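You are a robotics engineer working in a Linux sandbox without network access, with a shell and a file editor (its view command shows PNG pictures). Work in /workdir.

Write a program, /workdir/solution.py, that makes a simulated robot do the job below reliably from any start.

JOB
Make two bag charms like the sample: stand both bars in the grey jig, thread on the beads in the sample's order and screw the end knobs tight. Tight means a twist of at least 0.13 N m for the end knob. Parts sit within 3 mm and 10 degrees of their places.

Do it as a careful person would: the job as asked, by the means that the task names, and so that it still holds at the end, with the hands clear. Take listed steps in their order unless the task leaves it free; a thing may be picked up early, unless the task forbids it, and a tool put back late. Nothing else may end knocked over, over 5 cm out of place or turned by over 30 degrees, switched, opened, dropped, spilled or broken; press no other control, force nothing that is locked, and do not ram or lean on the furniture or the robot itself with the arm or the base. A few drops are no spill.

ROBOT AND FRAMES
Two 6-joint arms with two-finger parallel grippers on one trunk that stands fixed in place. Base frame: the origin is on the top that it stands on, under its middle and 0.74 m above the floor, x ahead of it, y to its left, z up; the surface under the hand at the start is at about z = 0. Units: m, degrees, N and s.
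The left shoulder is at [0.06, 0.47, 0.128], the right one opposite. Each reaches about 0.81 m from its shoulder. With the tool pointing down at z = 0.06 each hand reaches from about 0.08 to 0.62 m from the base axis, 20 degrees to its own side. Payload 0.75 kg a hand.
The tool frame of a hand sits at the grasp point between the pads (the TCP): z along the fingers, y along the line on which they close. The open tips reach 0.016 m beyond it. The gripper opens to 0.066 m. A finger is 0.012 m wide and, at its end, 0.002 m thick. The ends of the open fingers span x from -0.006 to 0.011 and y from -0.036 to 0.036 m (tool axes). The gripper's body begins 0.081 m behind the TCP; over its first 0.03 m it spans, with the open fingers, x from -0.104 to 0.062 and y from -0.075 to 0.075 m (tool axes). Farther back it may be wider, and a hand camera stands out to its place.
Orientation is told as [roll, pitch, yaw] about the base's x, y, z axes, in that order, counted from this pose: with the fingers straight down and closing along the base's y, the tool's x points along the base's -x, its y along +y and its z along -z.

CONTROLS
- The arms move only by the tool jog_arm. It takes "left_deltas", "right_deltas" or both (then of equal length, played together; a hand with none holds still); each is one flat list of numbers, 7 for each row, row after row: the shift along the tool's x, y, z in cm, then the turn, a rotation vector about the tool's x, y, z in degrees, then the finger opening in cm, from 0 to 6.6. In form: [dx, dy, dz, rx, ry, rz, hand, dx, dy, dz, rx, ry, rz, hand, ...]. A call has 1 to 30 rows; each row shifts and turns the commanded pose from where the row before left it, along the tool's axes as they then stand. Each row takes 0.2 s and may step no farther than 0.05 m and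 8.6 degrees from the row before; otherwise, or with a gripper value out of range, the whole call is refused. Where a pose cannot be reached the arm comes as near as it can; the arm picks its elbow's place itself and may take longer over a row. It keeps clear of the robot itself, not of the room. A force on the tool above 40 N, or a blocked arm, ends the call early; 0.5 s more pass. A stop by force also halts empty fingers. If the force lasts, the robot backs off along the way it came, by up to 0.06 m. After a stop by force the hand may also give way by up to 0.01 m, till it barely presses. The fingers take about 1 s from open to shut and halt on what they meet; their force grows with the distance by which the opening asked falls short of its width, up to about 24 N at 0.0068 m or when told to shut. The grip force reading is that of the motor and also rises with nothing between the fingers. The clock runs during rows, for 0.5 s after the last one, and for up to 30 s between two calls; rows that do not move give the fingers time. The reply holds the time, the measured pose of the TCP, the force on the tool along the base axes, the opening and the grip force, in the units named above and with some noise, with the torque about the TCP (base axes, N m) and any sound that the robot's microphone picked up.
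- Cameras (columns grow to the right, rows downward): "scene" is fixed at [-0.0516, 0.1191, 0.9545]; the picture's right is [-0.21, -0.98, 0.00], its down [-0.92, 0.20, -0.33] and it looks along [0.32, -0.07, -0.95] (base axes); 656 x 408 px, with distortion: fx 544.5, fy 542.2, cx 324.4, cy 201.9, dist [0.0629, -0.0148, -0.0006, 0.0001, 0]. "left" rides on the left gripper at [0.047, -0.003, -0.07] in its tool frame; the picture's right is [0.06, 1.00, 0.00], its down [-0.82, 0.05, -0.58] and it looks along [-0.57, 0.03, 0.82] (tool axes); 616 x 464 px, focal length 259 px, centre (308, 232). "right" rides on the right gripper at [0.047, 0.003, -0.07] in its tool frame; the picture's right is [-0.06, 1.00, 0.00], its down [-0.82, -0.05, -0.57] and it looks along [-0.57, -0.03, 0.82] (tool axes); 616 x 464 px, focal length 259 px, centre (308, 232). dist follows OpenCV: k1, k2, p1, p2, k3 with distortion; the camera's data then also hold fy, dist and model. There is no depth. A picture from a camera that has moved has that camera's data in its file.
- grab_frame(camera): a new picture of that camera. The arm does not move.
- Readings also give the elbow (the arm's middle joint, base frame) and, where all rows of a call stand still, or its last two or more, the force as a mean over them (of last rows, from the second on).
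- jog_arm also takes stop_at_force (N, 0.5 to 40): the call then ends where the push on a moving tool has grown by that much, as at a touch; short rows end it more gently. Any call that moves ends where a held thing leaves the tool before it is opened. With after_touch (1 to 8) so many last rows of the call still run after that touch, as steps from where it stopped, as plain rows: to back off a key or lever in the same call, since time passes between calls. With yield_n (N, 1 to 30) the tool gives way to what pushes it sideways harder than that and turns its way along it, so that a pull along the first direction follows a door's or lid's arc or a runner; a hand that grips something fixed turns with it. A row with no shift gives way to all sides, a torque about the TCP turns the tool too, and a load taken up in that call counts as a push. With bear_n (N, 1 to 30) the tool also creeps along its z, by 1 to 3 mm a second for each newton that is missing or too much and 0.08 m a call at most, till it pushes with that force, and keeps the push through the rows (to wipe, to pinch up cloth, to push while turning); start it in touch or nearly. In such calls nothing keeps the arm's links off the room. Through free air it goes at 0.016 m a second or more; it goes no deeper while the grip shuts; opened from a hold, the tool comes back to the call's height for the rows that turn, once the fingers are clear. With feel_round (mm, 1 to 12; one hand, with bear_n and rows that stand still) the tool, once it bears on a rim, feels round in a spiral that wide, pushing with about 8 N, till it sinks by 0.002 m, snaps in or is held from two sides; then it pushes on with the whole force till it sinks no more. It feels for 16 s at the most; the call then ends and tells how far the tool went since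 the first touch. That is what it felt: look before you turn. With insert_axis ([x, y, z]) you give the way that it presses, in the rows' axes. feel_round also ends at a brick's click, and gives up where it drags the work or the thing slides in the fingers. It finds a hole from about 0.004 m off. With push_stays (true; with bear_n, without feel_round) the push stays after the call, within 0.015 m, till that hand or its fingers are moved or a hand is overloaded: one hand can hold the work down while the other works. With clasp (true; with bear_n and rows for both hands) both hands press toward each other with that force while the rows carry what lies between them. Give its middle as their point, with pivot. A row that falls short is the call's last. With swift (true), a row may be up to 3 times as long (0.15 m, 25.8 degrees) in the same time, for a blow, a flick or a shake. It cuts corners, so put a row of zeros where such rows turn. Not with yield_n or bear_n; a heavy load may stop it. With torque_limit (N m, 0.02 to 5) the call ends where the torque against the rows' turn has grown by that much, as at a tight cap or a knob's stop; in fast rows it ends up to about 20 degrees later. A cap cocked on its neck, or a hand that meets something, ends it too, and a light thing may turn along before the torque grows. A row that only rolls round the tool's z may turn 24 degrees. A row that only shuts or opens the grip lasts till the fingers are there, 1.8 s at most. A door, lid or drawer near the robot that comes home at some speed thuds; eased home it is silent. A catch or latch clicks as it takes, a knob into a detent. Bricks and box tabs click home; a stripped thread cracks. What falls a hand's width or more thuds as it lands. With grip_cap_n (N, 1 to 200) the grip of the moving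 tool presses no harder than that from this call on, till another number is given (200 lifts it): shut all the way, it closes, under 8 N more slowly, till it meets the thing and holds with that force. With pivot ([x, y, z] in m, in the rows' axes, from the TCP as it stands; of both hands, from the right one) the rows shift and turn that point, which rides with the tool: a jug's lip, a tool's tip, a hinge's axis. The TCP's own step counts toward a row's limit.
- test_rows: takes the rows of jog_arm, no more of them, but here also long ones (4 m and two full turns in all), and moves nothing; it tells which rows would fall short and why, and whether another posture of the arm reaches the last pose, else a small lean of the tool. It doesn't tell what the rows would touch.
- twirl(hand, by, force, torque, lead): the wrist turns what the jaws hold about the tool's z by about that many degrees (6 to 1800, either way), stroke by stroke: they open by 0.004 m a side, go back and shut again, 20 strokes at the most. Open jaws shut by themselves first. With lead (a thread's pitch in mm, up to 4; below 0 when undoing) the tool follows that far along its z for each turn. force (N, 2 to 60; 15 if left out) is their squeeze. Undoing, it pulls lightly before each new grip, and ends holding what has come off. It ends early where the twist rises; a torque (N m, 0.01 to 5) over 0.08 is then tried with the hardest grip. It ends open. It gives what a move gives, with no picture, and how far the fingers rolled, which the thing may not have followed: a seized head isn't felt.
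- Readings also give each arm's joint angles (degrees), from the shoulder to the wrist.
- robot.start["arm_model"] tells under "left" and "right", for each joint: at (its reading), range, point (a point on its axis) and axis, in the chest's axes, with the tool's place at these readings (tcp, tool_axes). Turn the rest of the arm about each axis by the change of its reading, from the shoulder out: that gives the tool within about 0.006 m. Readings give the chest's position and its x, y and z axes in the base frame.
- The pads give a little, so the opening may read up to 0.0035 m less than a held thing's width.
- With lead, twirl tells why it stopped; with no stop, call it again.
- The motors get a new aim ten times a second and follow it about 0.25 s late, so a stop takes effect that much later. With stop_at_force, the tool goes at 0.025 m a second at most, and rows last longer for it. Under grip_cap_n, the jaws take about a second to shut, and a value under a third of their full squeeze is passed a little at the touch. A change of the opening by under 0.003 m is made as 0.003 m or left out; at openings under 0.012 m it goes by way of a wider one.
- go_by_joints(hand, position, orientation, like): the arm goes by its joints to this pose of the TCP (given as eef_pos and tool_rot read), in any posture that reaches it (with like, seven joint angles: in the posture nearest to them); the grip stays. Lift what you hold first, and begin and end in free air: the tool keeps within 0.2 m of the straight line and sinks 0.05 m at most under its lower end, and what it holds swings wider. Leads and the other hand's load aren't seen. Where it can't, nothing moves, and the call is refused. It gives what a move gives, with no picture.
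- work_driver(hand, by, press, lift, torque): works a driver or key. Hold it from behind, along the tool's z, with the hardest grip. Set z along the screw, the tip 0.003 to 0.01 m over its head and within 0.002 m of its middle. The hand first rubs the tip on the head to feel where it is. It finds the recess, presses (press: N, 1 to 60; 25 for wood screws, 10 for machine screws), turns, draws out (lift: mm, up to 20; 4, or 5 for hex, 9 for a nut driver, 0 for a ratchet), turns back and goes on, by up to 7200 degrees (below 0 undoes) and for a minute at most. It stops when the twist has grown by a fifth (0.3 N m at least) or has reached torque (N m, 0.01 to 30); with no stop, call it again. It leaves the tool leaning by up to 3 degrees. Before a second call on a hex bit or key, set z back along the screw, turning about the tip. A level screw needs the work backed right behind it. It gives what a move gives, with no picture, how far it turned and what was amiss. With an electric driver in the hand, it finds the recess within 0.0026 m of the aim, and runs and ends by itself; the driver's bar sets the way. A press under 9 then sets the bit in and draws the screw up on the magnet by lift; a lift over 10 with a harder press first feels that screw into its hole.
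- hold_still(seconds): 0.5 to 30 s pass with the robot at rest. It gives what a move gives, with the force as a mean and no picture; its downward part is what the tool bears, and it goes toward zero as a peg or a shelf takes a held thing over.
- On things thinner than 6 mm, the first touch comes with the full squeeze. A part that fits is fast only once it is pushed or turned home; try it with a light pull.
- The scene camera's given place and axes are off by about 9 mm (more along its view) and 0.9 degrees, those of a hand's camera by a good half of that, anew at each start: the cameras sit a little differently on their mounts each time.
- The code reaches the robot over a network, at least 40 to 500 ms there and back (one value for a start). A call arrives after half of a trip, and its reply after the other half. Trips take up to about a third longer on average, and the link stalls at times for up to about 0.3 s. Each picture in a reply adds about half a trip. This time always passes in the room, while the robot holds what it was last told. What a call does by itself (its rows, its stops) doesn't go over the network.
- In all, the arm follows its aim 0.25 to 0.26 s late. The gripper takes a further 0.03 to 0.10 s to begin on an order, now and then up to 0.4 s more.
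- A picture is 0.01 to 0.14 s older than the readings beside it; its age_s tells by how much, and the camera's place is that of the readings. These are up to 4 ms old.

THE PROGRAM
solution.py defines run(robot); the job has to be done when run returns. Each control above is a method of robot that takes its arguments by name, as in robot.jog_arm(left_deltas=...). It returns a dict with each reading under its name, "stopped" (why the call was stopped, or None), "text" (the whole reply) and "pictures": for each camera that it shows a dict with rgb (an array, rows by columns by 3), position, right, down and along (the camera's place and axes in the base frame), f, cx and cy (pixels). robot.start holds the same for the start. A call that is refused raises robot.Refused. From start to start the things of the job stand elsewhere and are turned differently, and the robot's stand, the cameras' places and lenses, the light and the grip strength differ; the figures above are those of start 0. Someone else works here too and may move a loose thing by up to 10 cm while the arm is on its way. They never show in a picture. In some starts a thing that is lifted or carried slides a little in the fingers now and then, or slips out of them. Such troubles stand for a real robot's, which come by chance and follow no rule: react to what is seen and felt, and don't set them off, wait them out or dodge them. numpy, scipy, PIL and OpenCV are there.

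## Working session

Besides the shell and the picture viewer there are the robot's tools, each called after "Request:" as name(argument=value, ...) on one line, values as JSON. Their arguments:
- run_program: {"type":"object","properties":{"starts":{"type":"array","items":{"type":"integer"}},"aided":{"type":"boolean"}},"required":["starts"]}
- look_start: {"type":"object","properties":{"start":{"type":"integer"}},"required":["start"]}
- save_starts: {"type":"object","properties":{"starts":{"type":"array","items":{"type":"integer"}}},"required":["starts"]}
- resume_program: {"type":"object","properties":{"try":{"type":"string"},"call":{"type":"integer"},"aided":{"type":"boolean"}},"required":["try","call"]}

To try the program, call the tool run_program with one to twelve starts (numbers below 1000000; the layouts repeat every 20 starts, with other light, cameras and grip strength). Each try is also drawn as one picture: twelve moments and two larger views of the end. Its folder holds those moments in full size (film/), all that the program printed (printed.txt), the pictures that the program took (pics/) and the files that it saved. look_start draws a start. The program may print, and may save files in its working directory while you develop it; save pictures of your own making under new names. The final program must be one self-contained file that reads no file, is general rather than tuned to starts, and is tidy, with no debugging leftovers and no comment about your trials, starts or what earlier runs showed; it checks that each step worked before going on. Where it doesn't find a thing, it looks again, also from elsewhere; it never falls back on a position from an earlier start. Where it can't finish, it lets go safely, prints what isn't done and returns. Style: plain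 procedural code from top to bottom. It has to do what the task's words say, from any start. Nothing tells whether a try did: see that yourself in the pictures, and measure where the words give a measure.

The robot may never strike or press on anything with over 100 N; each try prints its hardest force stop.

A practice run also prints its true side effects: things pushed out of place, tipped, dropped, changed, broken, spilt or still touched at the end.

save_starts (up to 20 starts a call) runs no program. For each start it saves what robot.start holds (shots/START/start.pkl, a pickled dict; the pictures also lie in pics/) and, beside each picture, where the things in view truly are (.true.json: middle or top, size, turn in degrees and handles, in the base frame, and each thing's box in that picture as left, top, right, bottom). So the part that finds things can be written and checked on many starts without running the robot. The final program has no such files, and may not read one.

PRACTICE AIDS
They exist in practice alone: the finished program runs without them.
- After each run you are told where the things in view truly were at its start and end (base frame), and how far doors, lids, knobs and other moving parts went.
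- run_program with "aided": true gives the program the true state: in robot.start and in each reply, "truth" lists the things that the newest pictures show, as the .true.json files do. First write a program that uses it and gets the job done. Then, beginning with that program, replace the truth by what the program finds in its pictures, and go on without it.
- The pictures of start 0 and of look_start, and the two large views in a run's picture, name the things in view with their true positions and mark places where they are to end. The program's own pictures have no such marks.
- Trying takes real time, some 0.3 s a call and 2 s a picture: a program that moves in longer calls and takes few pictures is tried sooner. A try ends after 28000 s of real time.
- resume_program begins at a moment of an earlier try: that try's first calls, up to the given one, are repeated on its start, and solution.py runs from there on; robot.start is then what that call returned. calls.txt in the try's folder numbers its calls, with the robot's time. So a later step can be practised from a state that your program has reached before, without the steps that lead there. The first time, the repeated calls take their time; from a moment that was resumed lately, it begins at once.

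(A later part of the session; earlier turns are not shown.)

Request:
run_program(starts=[1,2,4,5,6,7], aided=true)

```text
start 1: the program ran to its end; ended at 840 s after 601 calls; force stops 0; side effects: bc knob1 is still touched; picture: runs/032_start1/film.png
truly, at the start (base frame, m): beading jig middle [0.311, -0.051, 0.012], turned 178.0 degrees; charm bar middle [0.219, -0.149, 0.055], turned -65.0 degrees; teal bead middle [0.263, 0.232, 0.011], turned 97.0 degrees; white bead middle [0.273, 0.146, 0.009], turned 97.0 degrees; pink bead middle [0.172, 0.221, 0.012], turned 97.0 degrees; yellow bead middle [0.182, 0.136, 0.009], turned 97.0 degrees; blue bead middle [0.177, 0.179, 0.011], turned 97.0 degrees; charm bar middle [0.241, -0.194, 0.055], turned -65.0 degrees; teal bead middle [0.213, 0.269, 0.011], turned 97.0 degrees; white bead middle [0.223, 0.184, 0.009], turned 97.0 degrees; pink bead middle [0.228, 0.141, 0.012], turned 97.0 degrees; yellow bead middle [0.167, 0.264, 0.009], turned 97.0 degrees; blue bead middle [0.268, 0.189, 0.011], turned 97.0 degrees; end knob middle [0.213, -0.08, 0.008], turned 91.0 degrees; end knob middle [0.373, -0.252, 0.008], turned -156.0 degrees; bar holder middle [0.23, -0.172, 0.011], turned -65.0 degrees
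truly, at the end (base frame, m): beading jig middle [0.311, -0.051, 0.012], turned 178.0 degrees; charm bar middle [0.346, -0.052, 0.057], turned 178.0 degrees; teal bead middle [0.346, -0.052, 0.04], turned 92.0 degrees; white bead middle [0.346, -0.052, 0.052], turned 136.0 degrees; pink bead middle [0.277, -0.049, 0.065], turned 63.0 degrees; yellow bead middle [0.276, -0.05, 0.078], turned 100.0 degrees; blue bead middle [0.346, -0.052, 0.089], turned 87.0 degrees; charm bar middle [0.276, -0.05, 0.057], turned 178.0 degrees; teal bead middle [0.276, -0.049, 0.04], turned 110.0 degrees; white bead middle [0.276, -0.05, 0.052], turned 71.0 degrees; pink bead middle [0.346, -0.052, 0.065], turned 137.0 degrees; yellow bead middle [0.347, -0.052, 0.078], turned 67.0 degrees; blue bead middle [0.277, -0.05, 0.089], turned 82.0 degrees; end knob middle [0.346, -0.052, 0.104], turned 119.0 degrees; end knob middle [0.343, -0.056, 0.132], turned -135.0 degrees; sample charm middle [0.455, -0.118, 0.075], turned -85.0 degrees
 over miss out/side/up [ 0.07  0.5  -0.1 ] rot [ 0.1 -0.1  0.2] Fz 2.0 w 13.9
[573 810s v121]  on -1 miss out/side/up [0.17 0.16 3.83] rot [-0.3 -0.5 -0.4] Fz 8.4 w 13.9
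[574 811s v121]  on 2 miss out/side/up [ 1.04 -1.31  6.61] rot [ 0.1 -0.8  0.1] Fz 10.9 w 13.9
[574 811s v121] MISSED
[575 812s v121]   chose cost 0.00 room 18 {'yaw': 56, 'lean': 0}
[578 814s v122]   jig 0.81 n79 [ 0.07 -0.07  0.1   0.01  0.04 -0.01]
[578 814s v122]   held 0.82 c0.93 s0.83 w 13.9 [-0.91 -0.87 10.3 ] [ 0.04  0.01 -0.03 -0.3 ] true-tool [ 1. -1. -9.] tilt 0
[578 814s v122]   tip 0.35 [-2.4  5.   0. ]
[578 814s v122]   bar shows True
[578 814s v122]   AIM [0.00141, 0.00126, 0.03912] yaw 56
[581 818s v122]  over miss out/side/up [ 0.09 -0.88 -0.15] rot [ 0.4 -0.3  0.1] Fz 2.3 w 13.9
[582 819s v122]  on -1 miss out/side/up [ 0.17 -0.13  3.77] rot [ 0.1 -0.4  0.1] Fz 6.2 w 13.9
[583 820s v122]  on 2 miss out/side/up [1.16 0.89 6.7 ] rot [-0.2 -0.8  0.1] Fz 12.3 w 13.9
[583 820s v122] MISSED
[584 821s v122]   chose cost 0.00 room 18 {'yaw': 56, 'lean': 0}
[587 824s v123]   jig 0.79 n77 [-0.02  0.06 -0.01  0.02  0.01  0.06]
[587 824s v123]   held 0.80 c0.95 s0.85 w 13.9 [-0.95 -0.87 10.34] [-0.02 -0.01  0.05 -0.13] true-tool [  1.  -1. -10.] tilt 0
[587 824s v123]   tip 0.37 [-2.2  5.   0. ]
[587 824s v123]   bar shows True
[587 824s v123]   AIM [0.00132, 0.00147, 0.03876] yaw 56
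[589 827s v123]  over miss out/side/up [-0.56  0.25 -0.46] rot [-0.   0.1 -0.1] Fz 1.6 w 13.9
[590 828s v123]  on -1 miss out/side/up [ 1.41 -0.01  3.46] rot [-0.  -0.5  0.2] Fz 7.5 w 13.9
[591 829s v123]  on 2 miss out/side/up [2.46 0.2  6.47] rot [-0.  -0.9 -0.1] Fz 15.5 w 13.9
[591 829s v123] MISSED
[592 830s v123]   chose cost 0.00 room 18 {'yaw': 56, 'lean': 0}
[595 832s v124]   jig 0.79 n77 [ 0.22  0.04  0.02  0.01  0.01 -0.01]
[595 832s v124]   held 0.82 c0.93 s0.84 w 13.9 [-0.93 -0.88 10.29] [-0.    0.   -0.   -0.22] true-tool [  1.  -1. -10.] tilt 0
[595 832s v124]   tip 0.36 [-2.2  5.   0. ]
[595 832s v124]   bar shows True
[595 832s v124]   AIM [0.0012, 0.00112, 0.0397] yaw 56
[598 836s v124]  over miss out/side/up [ 0.44 -0.18  0.  ] rot [-0.  -0.2  0.2] Fz 1.6 w 13.9
[599 837s v124]  on -1 miss out/side/up [ 2.18 -0.11  3.92] rot [-0.  -0.9 -0.4] Fz 12.3 w 13.9
[600 838s v124]  on 2 miss out/side/up [ 1.08 -0.13  6.7 ] rot [ 0.4 -0.9 -0.1] Fz 14.6 w 13.9
[600 838s v124] MISSED
Not finished: a knob part does not go onto its bar
[601 840s v124] end [(np.True_, 5, False), (np.True_, 5, False)]

start 2: the program ran to its end; ended at 256 s after 184 calls; force stops 0; side effects: bc pink1 is still touched; picture: runs/032_start2/film.png
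truly, at the start (base frame, m): beading jig middle [0.211, -0.025, 0.012], turned -49.0 degrees; charm bar middle [0.339, -0.173, 0.055], turned -84.0 degrees; teal bead middle [0.367, 0.215, 0.011], turned 102.0 degrees; white bead middle [0.385, 0.131, 0.009], turned 102.0 degrees; pink bead middle [0.277, 0.196, 0.012], turned 102.0 degrees; yellow bead middle [0.295, 0.112, 0.009], turned 102.0 degrees; blue bead middle [0.286, 0.154, 0.011], turned 102.0 degrees; charm bar middle [0.344, -0.222, 0.055], turned -84.0 degrees; teal bead middle [0.313, 0.248, 0.011], turned 102.0 degrees; white bead middle [0.331, 0.163, 0.009], turned 102.0 degrees; pink bead middle [0.34, 0.121, 0.012], turned 102.0 degrees; yellow bead middle [0.268, 0.238, 0.009], turned 102.0 degrees; blue bead middle [0.376, 0.173, 0.011], turned 102.0 degrees; end knob middle [0.264, -0.144, 0.008], turned -127.0 degrees; end knob middle [0.371, -0.3, 0.008], turned 155.0 degrees; sample charm middle [0.352, -0.071, 0.075], turned -90.0 degrees
truly, at the end (base frame, m): beading jig middle [0.211, -0.025, 0.012], turned -49.0 degrees; charm bar middle [0.234, -0.051, 0.057], turned -49.0 degrees; teal bead middle [0.233, -0.051, 0.04], turned 78.0 degrees; white bead middle [0.234, -0.051, 0.052], turned 38.0 degrees; pink bead middle [0.277, 0.196, 0.012], turned 102.0 degrees; yellow bead middle [0.295, 0.112, 0.009], turned 102.0 degrees; blue bead middle [0.286, 0.154, 0.011], turned 102.0 degrees; charm bar middle [0.188, 0.002, 0.057], turned 131.0 degrees; teal bead middle [0.313, 0.248, 0.011], turned 102.0 degrees; white bead middle [0.331, 0.163, 0.009], turned 102.0 degrees; pink bead middle [0.339, 0.124, 0.043], turned 102.0 degrees; yellow bead middle [0.268, 0.238, 0.009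], turned 102.0 degrees; blue bead middle [0.376, 0.173, 0.011], turned 102.0 degrees; end knob middle [0.264, -0.144, 0.008], turned -127.0 degrees; end knob middle [0.371, -0.3, 0.008], turned 155.0 degrees; bead tray middle [0.326, 0.184, 0.006], turned -78.0 degrees
 chose cost 0.33 room 11 {'yaw': -31, 'lean': 0}
[150 223s v48]    white fit 0.68 c1.00 s0.92 [-0.59  0.97  0.04] true [385, 131, 9] tilt 0
[152 224s v49]    white fit 0.89 c1.00 s0.87 [-0.22  0.33  0.2 ] true [385, 131, 9] tilt 0
[154 226s v49]  grasp miss out/side/up [ 0.19  0.89 -0.92] rot [-0.3 -0.1  0.1] Fz 2.2 w 26.6
[155 226s v50]    white fit 0.95 c1.00 s0.83 [-0.19  0.2   0.28] true [385, 131, 9] tilt 0
[158 229s v51]   held 0.75 c1.00 s0.76 w 15.6 [ 0.22  0.   12.45] [-0.3   0.62 -0.04 -1.56] true-tool [ -4.  -2. -12.] tilt 1
[158 229s v51]   chose cost 0.00 room 39 {'yaw': -71, 'lean': 0}
[162 234s v52]   jig 0.92 n67 [-0.13  0.19 -0.09 -0.01  0.    0.01]
[162 234s v52]   held 0.77 c1.00 s0.73 w 15.6 [ 0.52  0.62 12.48] [ 0.17  0.05 -0.81 -1.64] true-tool [ -4.  -2. -13.] tilt 0
[162 234s v52]   tip 0.69 [0.4 0.6 0. ]
[162 234s v52]   bar shows True
[162 234s v52]   AIM [-0.00052, -0.00129, 0.03773] yaw -71
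[164 237s v52]  over miss out/side/up [-0.15  0.23  0.99] rot [ 0.  -0.1  0.3] Fz 4.6 w 15.6
[165 238s v52]  on -1 miss out/side/up [-0.04 -0.12  2.79] rot [ 0.  -0.  -0.2] Fz 3.2 w 15.6
[166 239s v52]  on 2 miss out/side/up [ 1.07 -0.08  1.99] rot [ 0.  -0.4  0.1] Fz 3.9 w 15.6
[167 240s v52]  on 5 miss out/side/up [-0.61 -0.01 -4.22] rot [-0.3  0.2  0.2] Fz 0.2 w 15.6
[168 241s v52]  on 8 miss out/side/up [ 0.68 -0.51  0.81] rot [ 0.2 -0.1 -0.1] Fz -5.7 w 15.6
[169 242s v52]  on 13 miss out/side/up [-1.56  0.41 -2.2 ] rot [ 0.   0.4 -0.1] Fz 1.4 w 15.6
[170 242s v52]  on 20 miss out/side/up [0.06 1.17 3.48] rot [-0.2 -0.2  0.1] Fz 4.0 w 15.6
[173 245s v53]   jig 0.84 n61 [-0.08 -0.01  0.46  0.    0.    0.03]
[173 245s v53] THREADED white 1.00
[173 245s v53]   chose cost 0.01 room 39 {'yaw': -71, 'lean': 0}
[173 245s v53]   chose cost 0.18 room 12 {'yaw': -36, 'lean': 0}
[175 248s v54]    pink fit 0.93 c1.00 s0.85 [ 0.1   0.83 -0.17] true [340, 121, 12] tilt 0
[177 250s v55]    pink fit 1.00 c1.00 s0.78 [-0.    0.09  0.03] true [340, 121, 12] tilt 0
[180 253s v55]  grasp miss out/side/up [0.36 0.74 0.24] rot [-0.  -0.1 -0.3] Fz -5.1 w 31.5
[181 253s v56]    pink fit 0.91 c1.00 s0.74 [0.31 0.08 0.12] true [340, 121, 12] tilt 0
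[184 256s v57]   held SLID 0.68 c1.00 s0.64 w 18.2 [ 0.41  0.   12.57] [-1.16  0.47  1.49 -3.14] true-tool [ -3.  -2. -13.] tilt 1
[184 256s v57]   chose cost 0.04 room 39 {'yaw': -71, 'lean': 0}
Not finished: the left hand cannot reach [ 0.24 -0.05  0.15]
[184 256s v57] end [(np.True_, 2, False), (np.True_, 0, False)]

start 4: the program ran to its end; ended at 350 s after 331 calls; force stops 0; side effects: none; picture: runs/032_start4/film.png
truly, at the start (base frame, m): beading jig middle [0.187, -0.056, 0.012], turned -33.0 degrees; charm bar middle [0.338, -0.198, 0.055], turned -63.0 degrees; teal bead middle [0.277, 0.157, 0.011], turned 90.0 degrees; white bead middle [0.277, 0.071, 0.009], turned 90.0 degrees; pink bead middle [0.185, 0.157, 0.012], turned 90.0 degrees; yellow bead middle [0.185, 0.071, 0.009], turned 90.0 degrees; blue bead middle [0.185, 0.114, 0.011], turned 90.0 degrees; charm bar middle [0.361, -0.243, 0.055], turned -63.0 degrees; teal bead middle [0.231, 0.2, 0.011], turned 90.0 degrees; white bead middle [0.231, 0.114, 0.009], turned 90.0 degrees; pink bead middle [0.231, 0.071, 0.012], turned 90.0 degrees; yellow bead middle [0.185, 0.2, 0.009], turned 90.0 degrees; blue bead middle [0.277, 0.114, 0.011], turned 90.0 degrees; end knob middle [0.325, -0.111, 0.008], turned 163.0 degrees; end knob middle [0.189, -0.261, 0.008], turned -113.0 degrees; sample charm middle [0.436, -0.052, 0.075], turned -99.0 degrees
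truly, at the end (base frame, m): beading jig middle [0.187, -0.056, 0.012], turned -33.0 degrees; charm bar middle [0.158, -0.037, 0.057], turned -33.0 degrees; teal bead middle [0.217, -0.076, 0.04], turned 78.0 degrees; white bead middle [0.217, -0.076, 0.052], turned 110.0 degrees; pink bead middle [0.216, -0.075, 0.065], turned 134.0 degrees; yellow bead middle [0.216, -0.076, 0.078], turned 106.0 degrees; blue bead middle [0.185, 0.114, 0.011], turned 90.0 degrees; charm bar middle [0.216, -0.076, 0.057], turned -33.0 degrees; teal bead middle [0.157, -0.037, 0.04], turned 96.0 degrees; white bead middle [0.158, -0.037, 0.052], turned 23.0 degrees; pink bead middle [0.231, 0.071, 0.012], turned 90.0 degrees; yellow bead middle [0.185, 0.2, 0.009], turned 90.0 degrees; blue bead middle [0.216, -0.075, 0.089], turned 31.0 degrees; end knob middle [0.325, -0.111, 0.008], turned 163.0 degrees; end knob middle [0.189, -0.261, 0.008], turned -113.0 degrees; red bead middle [0.231, 0.157, 0.012], turned 90.0 degrees
301s v75]  on 2 miss out/side/up [ 0.34 -0.09  3.3 ] rot [ 0.1 -0.2 -0.2] Fz 3.7 w 13.4
[271 302s v75]  on 5 miss out/side/up [0.19 0.14 1.86] rot [ 0.  -0.   0.1] Fz 4.8 w 13.4
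[272 303s v75]  on 8 miss out/side/up [ 0.23  0.23 -2.12] rot [-0.  -0.1  0. ] Fz 2.3 w 13.4
[273 304s v75]  on 13 miss out/side/up [0.43 0.18 2.27] rot [-0.  -0.  -0.4] Fz 3.9 w 13.4
[274 304s v75]  on 20 miss out/side/up [-0.54 -0.16 -0.46] rot [-0.1  0.2  0.2] Fz 3.5 w 13.4
[277 307s v76]   jig 0.94 n84 [ 0.01 -0.03  1.68  0.03  0.   -0.04]
[277 307s v76] THREADED teal 0.73
[277 307s v76]   chose cost 0.00 room 16 {'yaw': -80, 'lean': 0}
[277 307s v76]   chose cost 0.15 room 12 {'yaw': -50, 'lean': 0}
[279 310s v77]    white fit 0.88 c1.00 s0.91 [ 1.07 -2.11 -0.12] true [231, 114, 9] tilt 0
[281 311s v78]    white fit 0.98 c1.00 s0.87 [ 0.35 -0.12 -0.24] true [231, 114, 9] tilt 0
[283 312s v78]  grasp miss out/side/up [ 0.29 -1.06 -0.39] rot [ 0.1 -0.2  0. ] Fz 4.8 w 26.4
[284 312s v79]    white fit 0.96 c1.00 s0.86 [-0.22  0.08 -0.07] true [231, 114, 9] tilt 0
[287 315s v80]   held 0.77 c1.00 s0.67 w 15.4 [ 0.34  0.   13.79] [ 0.16 -1.01  0.76 -0.71] true-tool [  2.  -0. -12.] tilt 0
[287 315s v80]   chose cost 0.00 room 17 {'yaw': -80, 'lean': 0}
[291 319s v81]   jig 0.90 n79 [ 0.43 -0.06 -0.4   0.03 -0.05 -0.02]
[291 319s v81]   held 0.77 c1.00 s0.74 w 15.4 [ 0.18 -1.01 13.04] [ 0.38  0.03 -0.87  0.12] true-tool [  4.  -2. -14.] tilt 0
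[291 319s v81]   tip 0.81 [0.2 0.4 0. ]
[291 319s v81]   bar shows True
[291 319s v81]   AIM [0.00108, -0.00211, 0.03632] yaw -80
[296 323s v81]  over miss out/side/up [ 0.46  0.2  -0.32] rot [-0.  -0.2  0.1] Fz 3.1 w 15.4
[297 324s v81]  on -1 miss out/side/up [ 0.56 -0.35  3.07] rot [-0.  -0.1  0. ] Fz 2.5 w 15.4
[298 325s v81]  on 2 miss out/side/up [-0.39 -0.57  0.65] rot [-0.  -0.   0.1] Fz 4.3 w 15.4
[299 326s v81]  on 5 miss out/side/up [-0.7  -0.1  -1.76] rot [ 0.1 -0.  -0.1] Fz 3.1 w 15.4
[300 326s v81]  on 8 miss out/side/up [1.05 0.98 3.32] rot [-0.1 -0.4 -0.1] Fz -3.5 w 15.4
[301 327s v81]  on 13 miss out/side/up [-1.58 -0.03 -2.37] rot [ 0.1  0.1 -0. ] Fz 2.2 w 15.4
[302 328s v81]  on 20 miss out/side/up [-1.73  0.19  3.52] rot [-0.   0.2 -0. ] Fz 0.0 w 15.4
[305 331s v82]   jig 0.98 n89 [-0.26  0.02  0.36  0.01  0.    0.04]
[305 331s v82] THREADED white 1.00
[305 331s v82]   chose cost 0.00 room 17 {'yaw': -80, 'lean': 0}
Not finished: a pink part cannot be picked up
[331 350s v95] end [(np.True_, 5, False), (np.True_, 2, False)]

start 5: the program ran to its end; ended at 664 s after 629 calls; force stops 0; side effects: none; picture: runs/032_start5/film.png
truly, at the start (base frame, m): beading jig middle [0.159, -0.07, 0.012], turned -74.0 degrees; charm bar middle [0.27, -0.13, 0.055], turned -108.0 degrees; teal bead middle [0.307, 0.182, 0.011], turned 105.0 degrees; white bead middle [0.33, 0.099, 0.009], turned 105.0 degrees; pink bead middle [0.219, 0.158, 0.012], turned 105.0 degrees; yellow bead middle [0.241, 0.075, 0.009], turned 105.0 degrees; blue bead middle [0.23, 0.117, 0.011], turned 105.0 degrees; charm bar middle [0.255, -0.178, 0.055], turned -108.0 degrees; teal bead middle [0.252, 0.212, 0.011], turned 105.0 degrees; white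 bead middle [0.274, 0.129, 0.009], turned 105.0 degrees; pink bead middle [0.286, 0.087, 0.012], turned 105.0 degrees; yellow bead middle [0.207, 0.2, 0.009], turned 105.0 degrees; blue bead middle [0.319, 0.141, 0.011], turned 105.0 degrees; end knob middle [0.456, -0.053, 0.008], turned 30.0 degrees; end knob middle [0.391, -0.187, 0.008], turned -110.0 degrees; sample charm middle [0.385, -0.046, 0.075], turned -81.0 degrees
truly, at the end (base frame, m): beading jig middle [0.159, -0.07, 0.012], turned -74.0 degrees; charm bar middle [0.149, -0.036, 0.057], turned -73.0 degrees; teal bead middle [0.169, -0.104, 0.04], turned 132.0 degrees; white bead middle [0.168, -0.104, 0.052], turned 83.0 degrees; pink bead middle [0.149, -0.037, 0.065], turned 67.0 degrees; yellow bead middle [0.168, -0.104, 0.078], turned 111.0 degrees; blue bead middle [0.15, -0.036, 0.089], turned 91.0 degrees; charm bar middle [0.169, -0.104, 0.057], turned -76.0 degrees; teal bead middle [0.149, -0.036, 0.04], turned 83.0 degrees; white bead middle [0.149, -0.036, 0.052], turned 87.0 degrees; pink bead middle [0.169, -0.104, 0.065], turned 148.0 degrees; yellow bead middle [0.149, -0.036, 0.078], turned 75.0 degrees; blue bead middle [0.169, -0.104, 0.089], turned 39.0 degrees; red bead middle [0.263, 0.17, 0.012], turned 105.0 degrees; bead tray middle [0.269, 0.15, 0.006], turned -75.0 degrees; address label middle [0.343, 0.625, 0.075], turned -90.0 degrees
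.48] rot [ 0.2 -0.2 -0. ] Fz 4.6 w 13.8
[502 496s v128]  on 2 miss out/side/up [-0.31 -0.37  1.42] rot [-0.1  0.1 -0. ] Fz 3.8 w 13.8
[503 497s v128]  on 5 miss out/side/up [ 0.39 -0.8   0.54] rot [-0.1  0.  -0. ] Fz 4.2 w 13.8
[504 497s v128]  on 8 miss out/side/up [ 0.58 -0.21  0.53] rot [-0.1  0.   0.1] Fz 9.6 w 13.8
[511 505s v128]  regrip miss out/side/up [-0.78 -1.2   1.28] rot [ 0.5  0.2 -0.1] Fz 0.7 w 25.9
[515 510s v128]    stroke 0 turned 220 Tz 0.05 z108 y91 t0 
[519 517s v128]  regrip miss out/side/up [ 0.36  0.5  -0.57] rot [-0.1 -0.1 -0.2] Fz -2.1 w 25.9
[523 523s v128]    stroke 1 turned 440 Tz -0.01 z107 y-129 t2 
[526 528s v128]  regrip miss out/side/up [ 0.46  0.1  -1.15] rot [-0.1 -0.1  0. ] Fz -1.4 w 25.9
[530 534s v128]    stroke 2 turned 659 Tz 0.05 z107 y12 t1 
[533 538s v128]  regrip miss out/side/up [ 0.12 -0.26 -1.09] rot [ 0.2 -0.2 -0. ] Fz 0.2 w 25.9
[537 545s v128]    stroke 3 turned 878 Tz 0.07 z106 y153 t1 
[541 551s v128]  regrip miss out/side/up [ 0.28  0.52 -1.07] rot [-0.   0.1 -0.2] Fz -4.6 w 25.9
[545 557s v128]    stroke 4 turned 1098 Tz 0.0 z106 y-67 t0 
[552 566s v128]  regrip miss out/side/up [ 0.24 -0.5   1.88] rot [ 0.3 -0.1  0.1] Fz -0.9 w 25.9
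[556 571s v128]    stroke 5 turned 1318 Tz -0.02 z105 y74 t1 
[563 580s v128]  regrip miss out/side/up [-1.47  0.08  0.37] rot [-0.1  0.  -0. ] Fz -3.9 w 25.9
[567 585s v128]    stroke 6 turned 1537 Tz 0.05 z105 y-146 t1 
[571 591s v128]  regrip miss out/side/up [0.55 0.32 0.18] rot [-0.1 -0.2 -0.3] Fz 0.5 w 25.6
[575 598s v128]    stroke 7 turned 1757 Tz -0.01 z105 y-7 t2 
[579 604s v128]  regrip miss out/side/up [-0.02  0.64 -0.16] rot [-0.1  0.1 -0.2] Fz -2.6 w 25.9
[583 610s v128]    stroke 8 turned 1976 Tz 0.01 z104 y133 t1 
[586 615s v128]  regrip miss out/side/up [ 0.05  0.56 -0.12] rot [ 0.1 -0.1 -0. ] Fz -0.8 w 25.9
   [call 589 stopped: stopped in row 15 (right hand): the torque grew by the amount asked; the commanded pose is now the measured one]
[590 623s v128]    stroke 9 turned 2183 Tz -0.02 z104 y-72 t1 
[597 630s v128]  regrip miss out/side/up [ 1.96 -1.18  0.82] rot [ 0.2 -0.6  0.1] Fz 4.9 w 25.9
   [call 600 stopped: stopped in row 12 (right hand): the torque grew by the amount asked; the commanded pose is now the measured one]
[601 637s v128]    FINAL rolled 44 Tz 0.05 z104 y-81 t1 
[606 641s v128]    EXTRA lag 0.7 Tz 0.09 mean 0.117 z104 y-84 t1 
Not finished: a knob part is not to be seen
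[629 664s v138] end [(np.True_, 5, True), (np.True_, 5, False)]

start 6: the program ran to its end; ended at 862 s after 657 calls; force stops 0; side effects: none; picture: runs/032_start6/film.png
truly, at the start (base frame, m): beading jig middle [0.2, -0.014, 0.012], turned 117.0 degrees; charm bar middle [0.166, -0.137, 0.055], turned -99.0 degrees; teal bead middle [0.436, 0.14, 0.011], turned 76.0 degrees; white bead middle [0.416, 0.056, 0.009], turned 76.0 degrees; pink bead middle [0.346, 0.162, 0.012], turned 76.0 degrees; yellow bead middle [0.326, 0.078, 0.009], turned 76.0 degrees; blue bead middle [0.336, 0.12, 0.011], turned 76.0 degrees; charm bar middle [0.158, -0.186, 0.055], turned -99.0 degrees; teal bead middle [0.401, 0.193, 0.011], turned 76.0 degrees; white bead middle [0.381, 0.109, 0.009], turned 76.0 degrees; pink bead middle [0.371, 0.067, 0.012], turned 76.0 degrees; yellow bead middle [0.357, 0.203, 0.009], turned 76.0 degrees; blue bead middle [0.426, 0.098, 0.011], turned 76.0 degrees; end knob middle [0.39, -0.151, 0.008], turned 60.0 degrees; end knob middle [0.287, -0.186, 0.008], turned -125.0 degrees; red bead middle [0.391, 0.151, 0.012], turned 76.0 degrees
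truly, at the end (base frame, m): beading jig middle [0.2, -0.014, 0.012], turned 117.0 degrees; charm bar middle [0.184, 0.017, 0.057], turned -65.0 degrees; teal bead middle [0.184, 0.017, 0.04], turned 36.0 degrees; white bead middle [0.184, 0.017, 0.052], turned -22.0 degrees; pink bead middle [0.184, 0.017, 0.065], turned 59.0 degrees; yellow bead middle [0.216, -0.045, 0.078], turned -130.0 degrees; blue bead middle [0.185, 0.017, 0.089], turned 45.0 degrees; charm bar middle [0.216, -0.045, 0.057], turned -63.0 degrees; teal bead middle [0.215, -0.045, 0.04], turned 79.0 degrees; white bead middle [0.216, -0.045, 0.052], turned 115.0 degrees; pink bead middle [0.215, -0.045, 0.065], turned -142.0 degrees; yellow bead middle [0.184, 0.017, 0.078], turned 43.0 degrees; blue bead middle [0.216, -0.045, 0.089], turned 73.0 degrees; end knob middle [0.184, 0.017, 0.104], turned 51.0 degrees; end knob middle [0.216, -0.045, 0.104], turned -137.0 degrees; rack side middle [0.312, -0.455, 0.085], turned -90.0 degrees
v118]   AIM [-0.00019, 0.00145, 0.03577] yaw 15
[544 696s v118]  over miss out/side/up [ 0.19 -0.36 -0.73] rot [0.  0.  0.2] Fz -3.1 w 13.7
[545 697s v118]  on -1 miss out/side/up [0.19 0.35 2.24] rot [-0.2 -0.1 -0.2] Fz 3.3 w 13.7
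[546 698s v118]  on 2 miss out/side/up [-0.11  0.62 -1.58] rot [-0.1  0.1 -0.1] Fz 2.4 w 13.7
[547 699s v118]  on 5 miss out/side/up [ 0.32 -0.13  0.39] rot [ 0.1 -0.1  0.1] Fz -2.2 w 13.7
[548 700s v118]  on 8 miss out/side/up [0.11 0.54 3.17] rot [-0.  -0.2  0.1] Fz 2.1 w 13.7
[555 709s v118]  regrip miss out/side/up [ 1.22  1.13 -2.98] rot [-0.4 -0.3 -0.1] Fz -1.0 w 25.9
[559 715s v118]    stroke 0 turned 220 Tz 0.03 z108 y-142 t0 
[566 724s v118]  regrip miss out/side/up [ 0.09 -0.59 -1.14] rot [-0.1  0.  -0.1] Fz -0.6 w 25.9
[570 730s v118]    stroke 1 turned 439 Tz 0.0 z107 y-3 t1 
[577 739s v118]  regrip miss out/side/up [0.58 0.67 2.5 ] rot [-0.3 -0.1  0.2] Fz -0.9 w 25.9
[581 745s v118]    stroke 2 turned 659 Tz 0.04 z107 y137 t1 
[587 753s v118]  regrip miss out/side/up [ 0.65  0.06 -0.2 ] rot [ 0.1  0.  -0. ] Fz 1.1 w 25.9
[591 759s v118]    stroke 3 turned 879 Tz 0.03 z106 y-82 t0 
[595 766s v118]  regrip miss out/side/up [ 0.43 -0.11  0.12] rot [-0.  -0.1 -0.4] Fz -2.3 w 25.9
[599 773s v118]    stroke 4 turned 1098 Tz 0.05 z106 y60 t0 
[603 779s v118]  regrip miss out/side/up [0.05 0.22 0.68] rot [-0.1  0.  -0. ] Fz -1.3 w 25.9
[607 785s v118]    stroke 5 turned 1318 Tz 0.01 z106 y-160 t1 
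[612 792s v118]  regrip miss out/side/up [ 0.23  0.2  -0.38] rot [-0.3  0.   0.2] Fz -2.7 w 25.9
[616 798s v118]    stroke 6 turned 1538 Tz 0.05 z105 y-19 t1 
[619 804s v118]  regrip miss out/side/up [-0.57 -0.02 -0.76] rot [-0.   0.1 -0. ] Fz -2.3 w 25.6
[623 810s v118]    stroke 7 turned 1757 Tz 0.02 z105 y122 t0 
[628 817s v118]  regrip miss out/side/up [ 0.02 -0.18  0.94] rot [0. 0. 0.] Fz -2.9 w 25.6
[632 824s v118]    stroke 8 turned 1977 Tz 0.01 z104 y-98 t1 
[636 830s v118]  regrip miss out/side/up [ 0.53 -0.11  0.45] rot [-0.  -0.1 -0.4] Fz 2.2 w 25.6
   [call 639 stopped: stopped in row 15 (right hand): the torque grew by the amount asked; the commanded pose is now the measured one]
[640 836s v118]    stroke 9 turned 2186 Tz -0.01 z104 y58 t1 
[644 841s v118]  regrip miss out/side/up [-0.35 -0.1   0.43] rot [ 0.1  0.3 -0.4] Fz -4.5 w 25.9
[648 850s v118]    FINAL rolled 59 Tz 0.15 z104 y51 t0 
[653 854s v118]    EXTRA lag -0.1 Tz 0.16 mean 0.115 z104 y49 t0 
[657 862s v118] end [(np.True_, 5, True), (np.True_, 5, True)]

start 7: the program ran to its end; ended at 855 s after 734 calls; force stops 0; side effects: none; picture: runs/032_start7/film.png
truly, at the start (base frame, m): beading jig middle [0.2, 0.037, 0.012], turned 148.0 degrees; charm bar middle [0.236, -0.155, 0.055], turned -116.0 degrees; teal bead middle [0.385, 0.258, 0.011], turned 99.0 degrees; white bead middle [0.398, 0.173, 0.009], turned 99.0 degrees; pink bead middle [0.294, 0.244, 0.012], turned 99.0 degrees; yellow bead middle [0.307, 0.159, 0.009], turned 99.0 degrees; blue bead middle [0.301, 0.202, 0.011], turned 99.0 degrees; charm bar middle [0.214, -0.2, 0.055], turned -116.0 degrees; teal bead middle [0.333, 0.294, 0.011], turned 99.0 degrees; white bead middle [0.346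, 0.208, 0.009], turned 99.0 degrees; pink bead middle [0.352, 0.166, 0.012], turned 99.0 degrees; yellow bead middle [0.288, 0.287, 0.009], turned 99.0 degrees; blue bead middle [0.392, 0.215, 0.011], turned 99.0 degrees; end knob middle [0.268, -0.066, 0.008], turned 105.0 degrees; end knob middle [0.116, -0.108, 0.008], turned 2.0 degrees; sample charm middle [0.394, -0.043, 0.075], turned -55.0 degrees
truly, at the end (base frame, m): beading jig middle [0.2, 0.037, 0.012], turned 148.0 degrees; charm bar middle [0.17, 0.056, 0.057], turned -32.0 degrees; teal bead middle [0.23, 0.018, 0.04], turned 81.0 degrees; white bead middle [0.229, 0.019, 0.052], turned 83.0 degrees; pink bead middle [0.17, 0.056, 0.065], turned 140.0 degrees; yellow bead middle [0.23, 0.018, 0.078], turned 75.0 degrees; blue bead middle [0.23, 0.018, 0.089], turned 98.0 degrees; charm bar middle [0.23, 0.019, 0.057], turned -32.0 degrees; teal bead middle [0.17, 0.056, 0.04], turned 90.0 degrees; white bead middle [0.17, 0.055, 0.052], turned 98.0 degrees; pink bead middle [0.23, 0.018, 0.065], turned 79.0 degrees; yellow bead middle [0.17, 0.055, 0.078], turned 74.0 degrees; blue bead middle [0.17, 0.055, 0.089], turned 59.0 degrees; end knob middle [0.23, 0.019, 0.104], turned 108.0 degrees; end knob middle [0.17, 0.056, 0.104], turned -32.0 degrees; purple bead middle [0.379, 0.3, 0.011], turned 99.0 degrees
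w 14.1
[605 682s v123]  on 2 miss out/side/up [-0.35  0.69  0.62] rot [-0.1 -0.   0. ] Fz -2.3 w 14.1
[606 682s v123]  on 5 miss out/side/up [0.19 0.09 2.63] rot [-0.1 -0.1  0.1] Fz 4.3 w 14.1
[607 683s v123]  on 8 miss out/side/up [ 0.66 -0.13  2.23] rot [-0.1 -0.2  0.1] Fz 5.2 w 14.1
[613 690s v123]  regrip miss out/side/up [-0.05  0.49 -0.04] rot [-0.  -0.1 -0.1] Fz -4.5 w 25.8
[617 695s v123]    stroke 0 turned 220 Tz 0.02 z108 y139 t1 
[623 703s v123]  regrip miss out/side/up [-0.32 -0.19 -0.7 ] rot [-0.  0. -0.] Fz -3.6 w 25.8
[627 709s v123]    stroke 1 turned 440 Tz 0.03 z107 y-81 t2 
[631 715s v123]  regrip miss out/side/up [-0.26  0.41  0.44] rot [-0.2  0.1  0. ] Fz -4.1 w 25.8
[635 722s v123]    stroke 2 turned 659 Tz 0.04 z107 y61 t1 
[640 728s v123]  regrip miss out/side/up [-0.22 -0.2  -0.35] rot [ 0.1  0.  -0. ] Fz -3.8 w 25.8
[644 734s v123]    stroke 3 turned 879 Tz 0.03 z106 y-156 t2 
[649 741s v123]  regrip miss out/side/up [-0.11 -0.12  0.31] rot [-0.1  0.2 -0.1] Fz 2.0 w 25.8
[653 747s v123]    stroke 4 turned 1098 Tz 0.02 z106 y-16 t1 
[660 756s v123]  regrip miss out/side/up [ 0.3   1.14 -0.7 ] rot [-0.1 -0.1 -0. ] Fz 0.3 w 25.5
[664 762s v123]    stroke 5 turned 1318 Tz 0.06 z106 y126 t2 
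[671 771s v123]  regrip miss out/side/up [0.81 0.09 1.53] rot [-0.1  0.   0.1] Fz -1.0 w 25.8
[675 777s v123]    stroke 6 turned 1538 Tz 0.03 z105 y-93 t1 
[681 785s v123]  regrip miss out/side/up [-0.61 -0.07  0.26] rot [0.1 0.  0.1] Fz 3.1 w 25.8
[685 791s v123]    stroke 7 turned 1758 Tz 0.02 z106 y48 t1 
[690 798s v123]  regrip miss out/side/up [-0.36 -0.59  0.69] rot [-0.   0.  -0.1] Fz 1.3 w 25.8
[694 804s v123]    stroke 8 turned 1977 Tz 0.06 z105 y-171 t1 
[697 810s v123]  regrip miss out/side/up [ 0.38 -0.17  0.1 ] rot [ 0.3 -0.1 -0. ] Fz -2.5 w 25.8
[701 816s v123]    stroke 9 turned 2196 Tz 0.19 z104 y-26 t1 
[708 824s v123]  regrip miss out/side/up [-1.22 -0.42  0.93] rot [0.  0.3 0.1] Fz 1.4 w 25.8
   [call 711 stopped: stopped in row 10 (right hand): the held thing left the tool; the commanded pose is now the measured one]
[711 830s v123] DROPPED at [177.07  50.63 116.42] 13 ['persist', 'screw_knob', 'roll', 'send_rows', 'control'] right joints allow a turn about the tool's z of: [160.0, -180.0] | stopped in row 10 (right hand): the held thing left the tool; the commanded pose is now the measured one
[714 832s v123]   lying: []
Not finished: a knob part is not to be seen
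[734 855s v133] end [(np.True_, 5, True), (np.True_, 5, False)]
```

```bash
cd /workdir; for r in runs/032_*; do echo "== $r"; grep -c "THREADED" $r/printed.txt; grep "SLID\|DROPPED\|MISSED\|heard\|lying\|FINAL\|EXTRA\|stopped:\|STANDING False\|Not fin\|stroke 9\|stroke 1[0-9]" $r/printed.txt | cut -c1-190; done
```

```text
== runs/032_start1
10
[124 218s v43]   held SLID 0.80 c0.94 s0.78 w 13.7 [ 1.48  0.   15.08] [ 1.76 -0.06 -0.54  2.4 ] true-tool [  2.  -6. -14.] tilt 0
[133 230s v44] MISSED
[245 365s v72]   held SLID 0.75 c1.00 s0.77 w 15.3 [-0.72  0.   15.78] [1.83 0.05 0.44 1.92] true-tool [  4.  -8. -13.] tilt 1
[319 455s v90]   held SLID 0.77 c0.75 s0.63 w 18.1 [ 0.64  0.   11.8 ] [ 2.06 -0.01 -1.4   2.48] true-tool [  4.  -3. -12.] tilt 1
[400 557s v109]   held SLID 0.72 c0.94 s0.81 w 13.9 [-0.86  0.   15.14] [ 1.57 -0.82  0.35  1.89] true-tool [  8.  -0. -13.] tilt 0
[410 572s v110] MISSED
[419 581s v111] MISSED
   [call 516 stopped: stopped in row 15 (right hand): the torque grew by the amount asked; the commanded pose is now the measured one]
[517 741s v112]    stroke 9 turned 2190 Tz -0.03 z104 y121 t0 
   [call 524 stopped: stopped in row 10 (right hand): the held thing left the tool; the commanded pose is now the measured one]
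[524 754s v112] DROPPED at [347.14 -51.45 115.65] 13 ['persist', 'screw_knob', 'roll', 'send_rows', 'control'] right joints allow a turn about the tool's z of: [170.0, -180.0] | stopped in r
[527 757s v112]   lying: []
[544 778s v117] MISSED
[552 787s v118] MISSED
[559 794s v119] MISSED
[567 803s v120] MISSED
[574 811s v121] MISSED
[583 820s v122] MISSED
[591 829s v123] MISSED
[600 838s v124] MISSED
Not finished: a knob part does not go onto its bar
== runs/032_start2
2
[132 202s v45]   held SLID 0.46 c0.93 s0.59 w 13.7 [-1.34  0.   12.1 ] [ 0.39  0.32 -0.53  2.88] true-tool [ -2.  -4. -12.] tilt 1
[136 208s v46]   held SLID 0.71 c0.44 s0.75 w 13.7 [-1.73  0.32 12.63] [-1.54  0.32  2.51  0.54] true-tool [ -3.  -3. -11.] tilt 0
[184 256s v57]   held SLID 0.68 c1.00 s0.64 w 18.2 [ 0.41  0.   12.57] [-1.16  0.47  1.49 -3.14] true-tool [ -3.  -2. -13.] tilt 1
Not finished: the left hand cannot reach [ 0.24 -0.05  0.15]
== runs/032_start4
7
[259 291s v74]   held SLID 0.64 c1.00 s0.67 w 13.4 [ 0.07  0.   11.36] [-0.98 -1.17  1.02  2.56] true-tool [  1.   1. -11.] tilt 1
Not finished: a pink part cannot be picked up
== runs/032_start5
10
   [call 79 stopped: stopped in row 3 (right hand): it sank and bears again, or is held from two sides; the commanded pose is now the measured one]
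[136 175s v44] MISSED
[219 245s v62]   held SLID 0.65 c0.96 s0.81 w 14.7 [ 0.71  0.   18.43] [ 0.96  1.22 -0.38  5.89] true-tool [ -7.  -7. -18.] tilt 0
[231 256s v63] MISSED
[242 264s v64] MISSED
[320 334s v87]   held SLID 0.66 c0.99 s0.62 w 13.4 [-1.17  0.   10.94] [-1.05  1.19 -0.35  3.03] true-tool [ -9.  -1. -11.] tilt 0
[360 369s v94] MISSED
[363 370s v95]   held SLID 0.59 c1.00 s0.69 w 15.0 [-1.5   1.19 12.97] [-0.72 -0.6   1.28  0.23] true-tool [ -7.  -4. -15.] tilt 1
[384 388s v100]   held SLID 0.66 c0.86 s0.61 w 18.2 [0.11 0.   9.53] [ 1.38  1.27 -1.88  5.19] true-tool [-7. -0. -9.] tilt 0
[387 392s v101]   held SLID 0.61 c0.95 s0.75 w 18.2 [-1.28  1.26 11.4 ] [ 0.98  0.19 -0.6   1.31] true-tool [-7. -1. -9.] tilt 0
[425 426s v110] MISSED
   [call 589 stopped: stopped in row 15 (right hand): the torque grew by the amount asked; the commanded pose is now the measured one]
[590 623s v128]    stroke 9 turned 2183 Tz -0.02 z104 y-72 t1 
   [call 600 stopped: stopped in row 12 (right hand): the torque grew by the amount asked; the commanded pose is now the measured one]
[601 637s v128]    FINAL rolled 44 Tz 0.05 z104 y-81 t1 
[606 641s v128]    EXTRA lag 0.7 Tz 0.09 mean 0.117 z104 y-84 t1 
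Not finished: a knob part is not to be seen
== runs/032_start6
10
[194 268s v58] MISSED
[197 270s v59]   held SLID 0.73 c0.66 s0.76 w 17.6 [-0.09 -0.61 10.73] [ 0.9   0.16 -1.92 -2.31] true-tool [ -3.   5. -11.] tilt 0
[249 335s v71]   held SLID 0.75 c0.71 s0.79 w 15.1 [ 0.85 -0.66 10.23] [ 1.25  0.23 -2.89 -1.78] true-tool [ -4.   5. -12.] tilt 0
[254 340s v71] MISSED
[281 365s v78]   held SLID 0.57 c1.00 s0.65 w 13.3 [ 2.01  0.   11.64] [ 0.82 -0.63  0.69 -2.97] true-tool [ -7.   9. -11.] tilt 1
[309 399s v85]   held SLID 0.29 c0.85 s0.63 w 15.5 [ 0.45 -0.6  14.92] [-0.74 -0.91  9.84 -1.31] true-tool [ -5.   4. -15.] tilt 1
[334 423s v91]   held SLID 0.52 c0.99 s0.67 w 18.0 [ 1.15 -0.72 10.08] [ 0.01  0.24  0.56 -0.6 ] true-tool [ -5.   6. -11.] tilt 0
[358 445s v97]   held SLID 0.84 c0.97 s0.67 w 15.1 [ 0.36  0.   13.56] [ 0.66 -0.41  2.07 -2.71] true-tool [ -7.   6. -12.] tilt 1
[361 450s v98]   held SLID 0.75 c1.00 s0.72 w 15.1 [-0.31 -0.41 11.5 ] [ 1.29  0.18 -1.85  7.05] true-tool [ -5.   3. -12.] tilt 1
[387 474s v104]   held SLID 0.73 c0.78 s0.75 w 15.1 [ 0.78 -0.4  11.09] [ 0.37 -0.08  0.32 -5.88] true-tool [ -5.   4. -11.] tilt 0
   [call 503 stopped: stopped in row 15 (right hand): the torque grew by the amount asked; the commanded pose is now the measured one]
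[504 649s v110]    stroke 9 turned 2174 Tz -0.04 z104 y-117 t0 
   [call 511 stopped: stopped in row 15 (right hand): the torque grew by the amount asked; the commanded pose is now the measured one]
[512 662s v110]    FINAL rolled 54 Tz 0.02 z104 y-136 t2 
[517 666s v110]    EXTRA lag 1.4 Tz 0.16 mean 0.120 z104 y-138 t3 
[536 686s v117]   held SLID 0.85 c1.00 s0.77 w 13.7 [ 0.04  0.   14.06] [-0.62 -0.7  -1.09  2.15] true-tool [ -9.   7. -10.] tilt 1
   [call 639 stopped: stopped in row 15 (right hand): the torque grew by the amount asked; the commanded pose is now the measured one]
[640 836s v118]    stroke 9 turned 2186 Tz -0.01 z104 y58 t1 
[648 850s v118]    FINAL rolled 59 Tz 0.15 z104 y51 t0 
[653 854s v118]    EXTRA lag -0.1 Tz 0.16 mean 0.115 z104 y49 t0 
== runs/032_start7
10
[155 209s v50]   held SLID 0.75 c1.00 s0.71 w 15.6 [ 0.22 -1.52 11.89] [ 1.05  0.12 -2.04 -3.11] true-tool [ -9.   3. -13.] tilt 1
[209 257s v62]   held SLID 0.80 c0.99 s0.79 w 15.2 [-0.37 -1.32 11.44] [ 1.41  0.   -2.4  -2.83] true-tool [ -8.   2. -13.] tilt 1
[265 310s v76]   held SLID 0.73 c1.00 s0.65 w 13.3 [ 1.41  0.   10.79] [ 0.59 -1.5   1.33  0.36] true-tool [-11.   3. -10.] tilt 0
[380 417s v105]   held SLID 0.73 c1.00 s0.64 w 15.6 [ 0.02  0.   11.2 ] [ 0.65 -1.45  1.94 -3.93] true-tool [ -8.   3. -10.] tilt 0
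[509 594s v112]    stroke 9 turned 2195 Tz 0.16 z104 y121 t1 
   [call 519 stopped: stopped in row 8 (right hand): the torque grew by the amount asked; the commanded pose is now the measured one]
[520 608s v112]    FINAL rolled 27 Tz 0.06 z104 y108 t2 
[525 612s v112]    EXTRA lag 0.6 Tz 0.16 mean 0.122 z104 y105 t2 
[548 634s v117] MISSED
[560 644s v118] MISSED
[569 652s v119] MISSED
[578 659s v120] MISSED
[588 668s v121] MISSED
[597 675s v122] MISSED
[701 816s v123]    stroke 9 turned 2196 Tz 0.19 z104 y-26 t1 
   [call 711 stopped: stopped in row 10 (right hand): the held thing left the tool; the commanded pose is now the measured one]
[711 830s v123] DROPPED at [177.07  50.63 116.42] 13 ['persist', 'screw_knob', 'roll', 'send_rows', 'control'] right joints allow a turn about the tool's z of: [160.0, -180.0] | stopped in r
[714 832s v123]   lying: []
Not finished: a knob part is not to be seen
```

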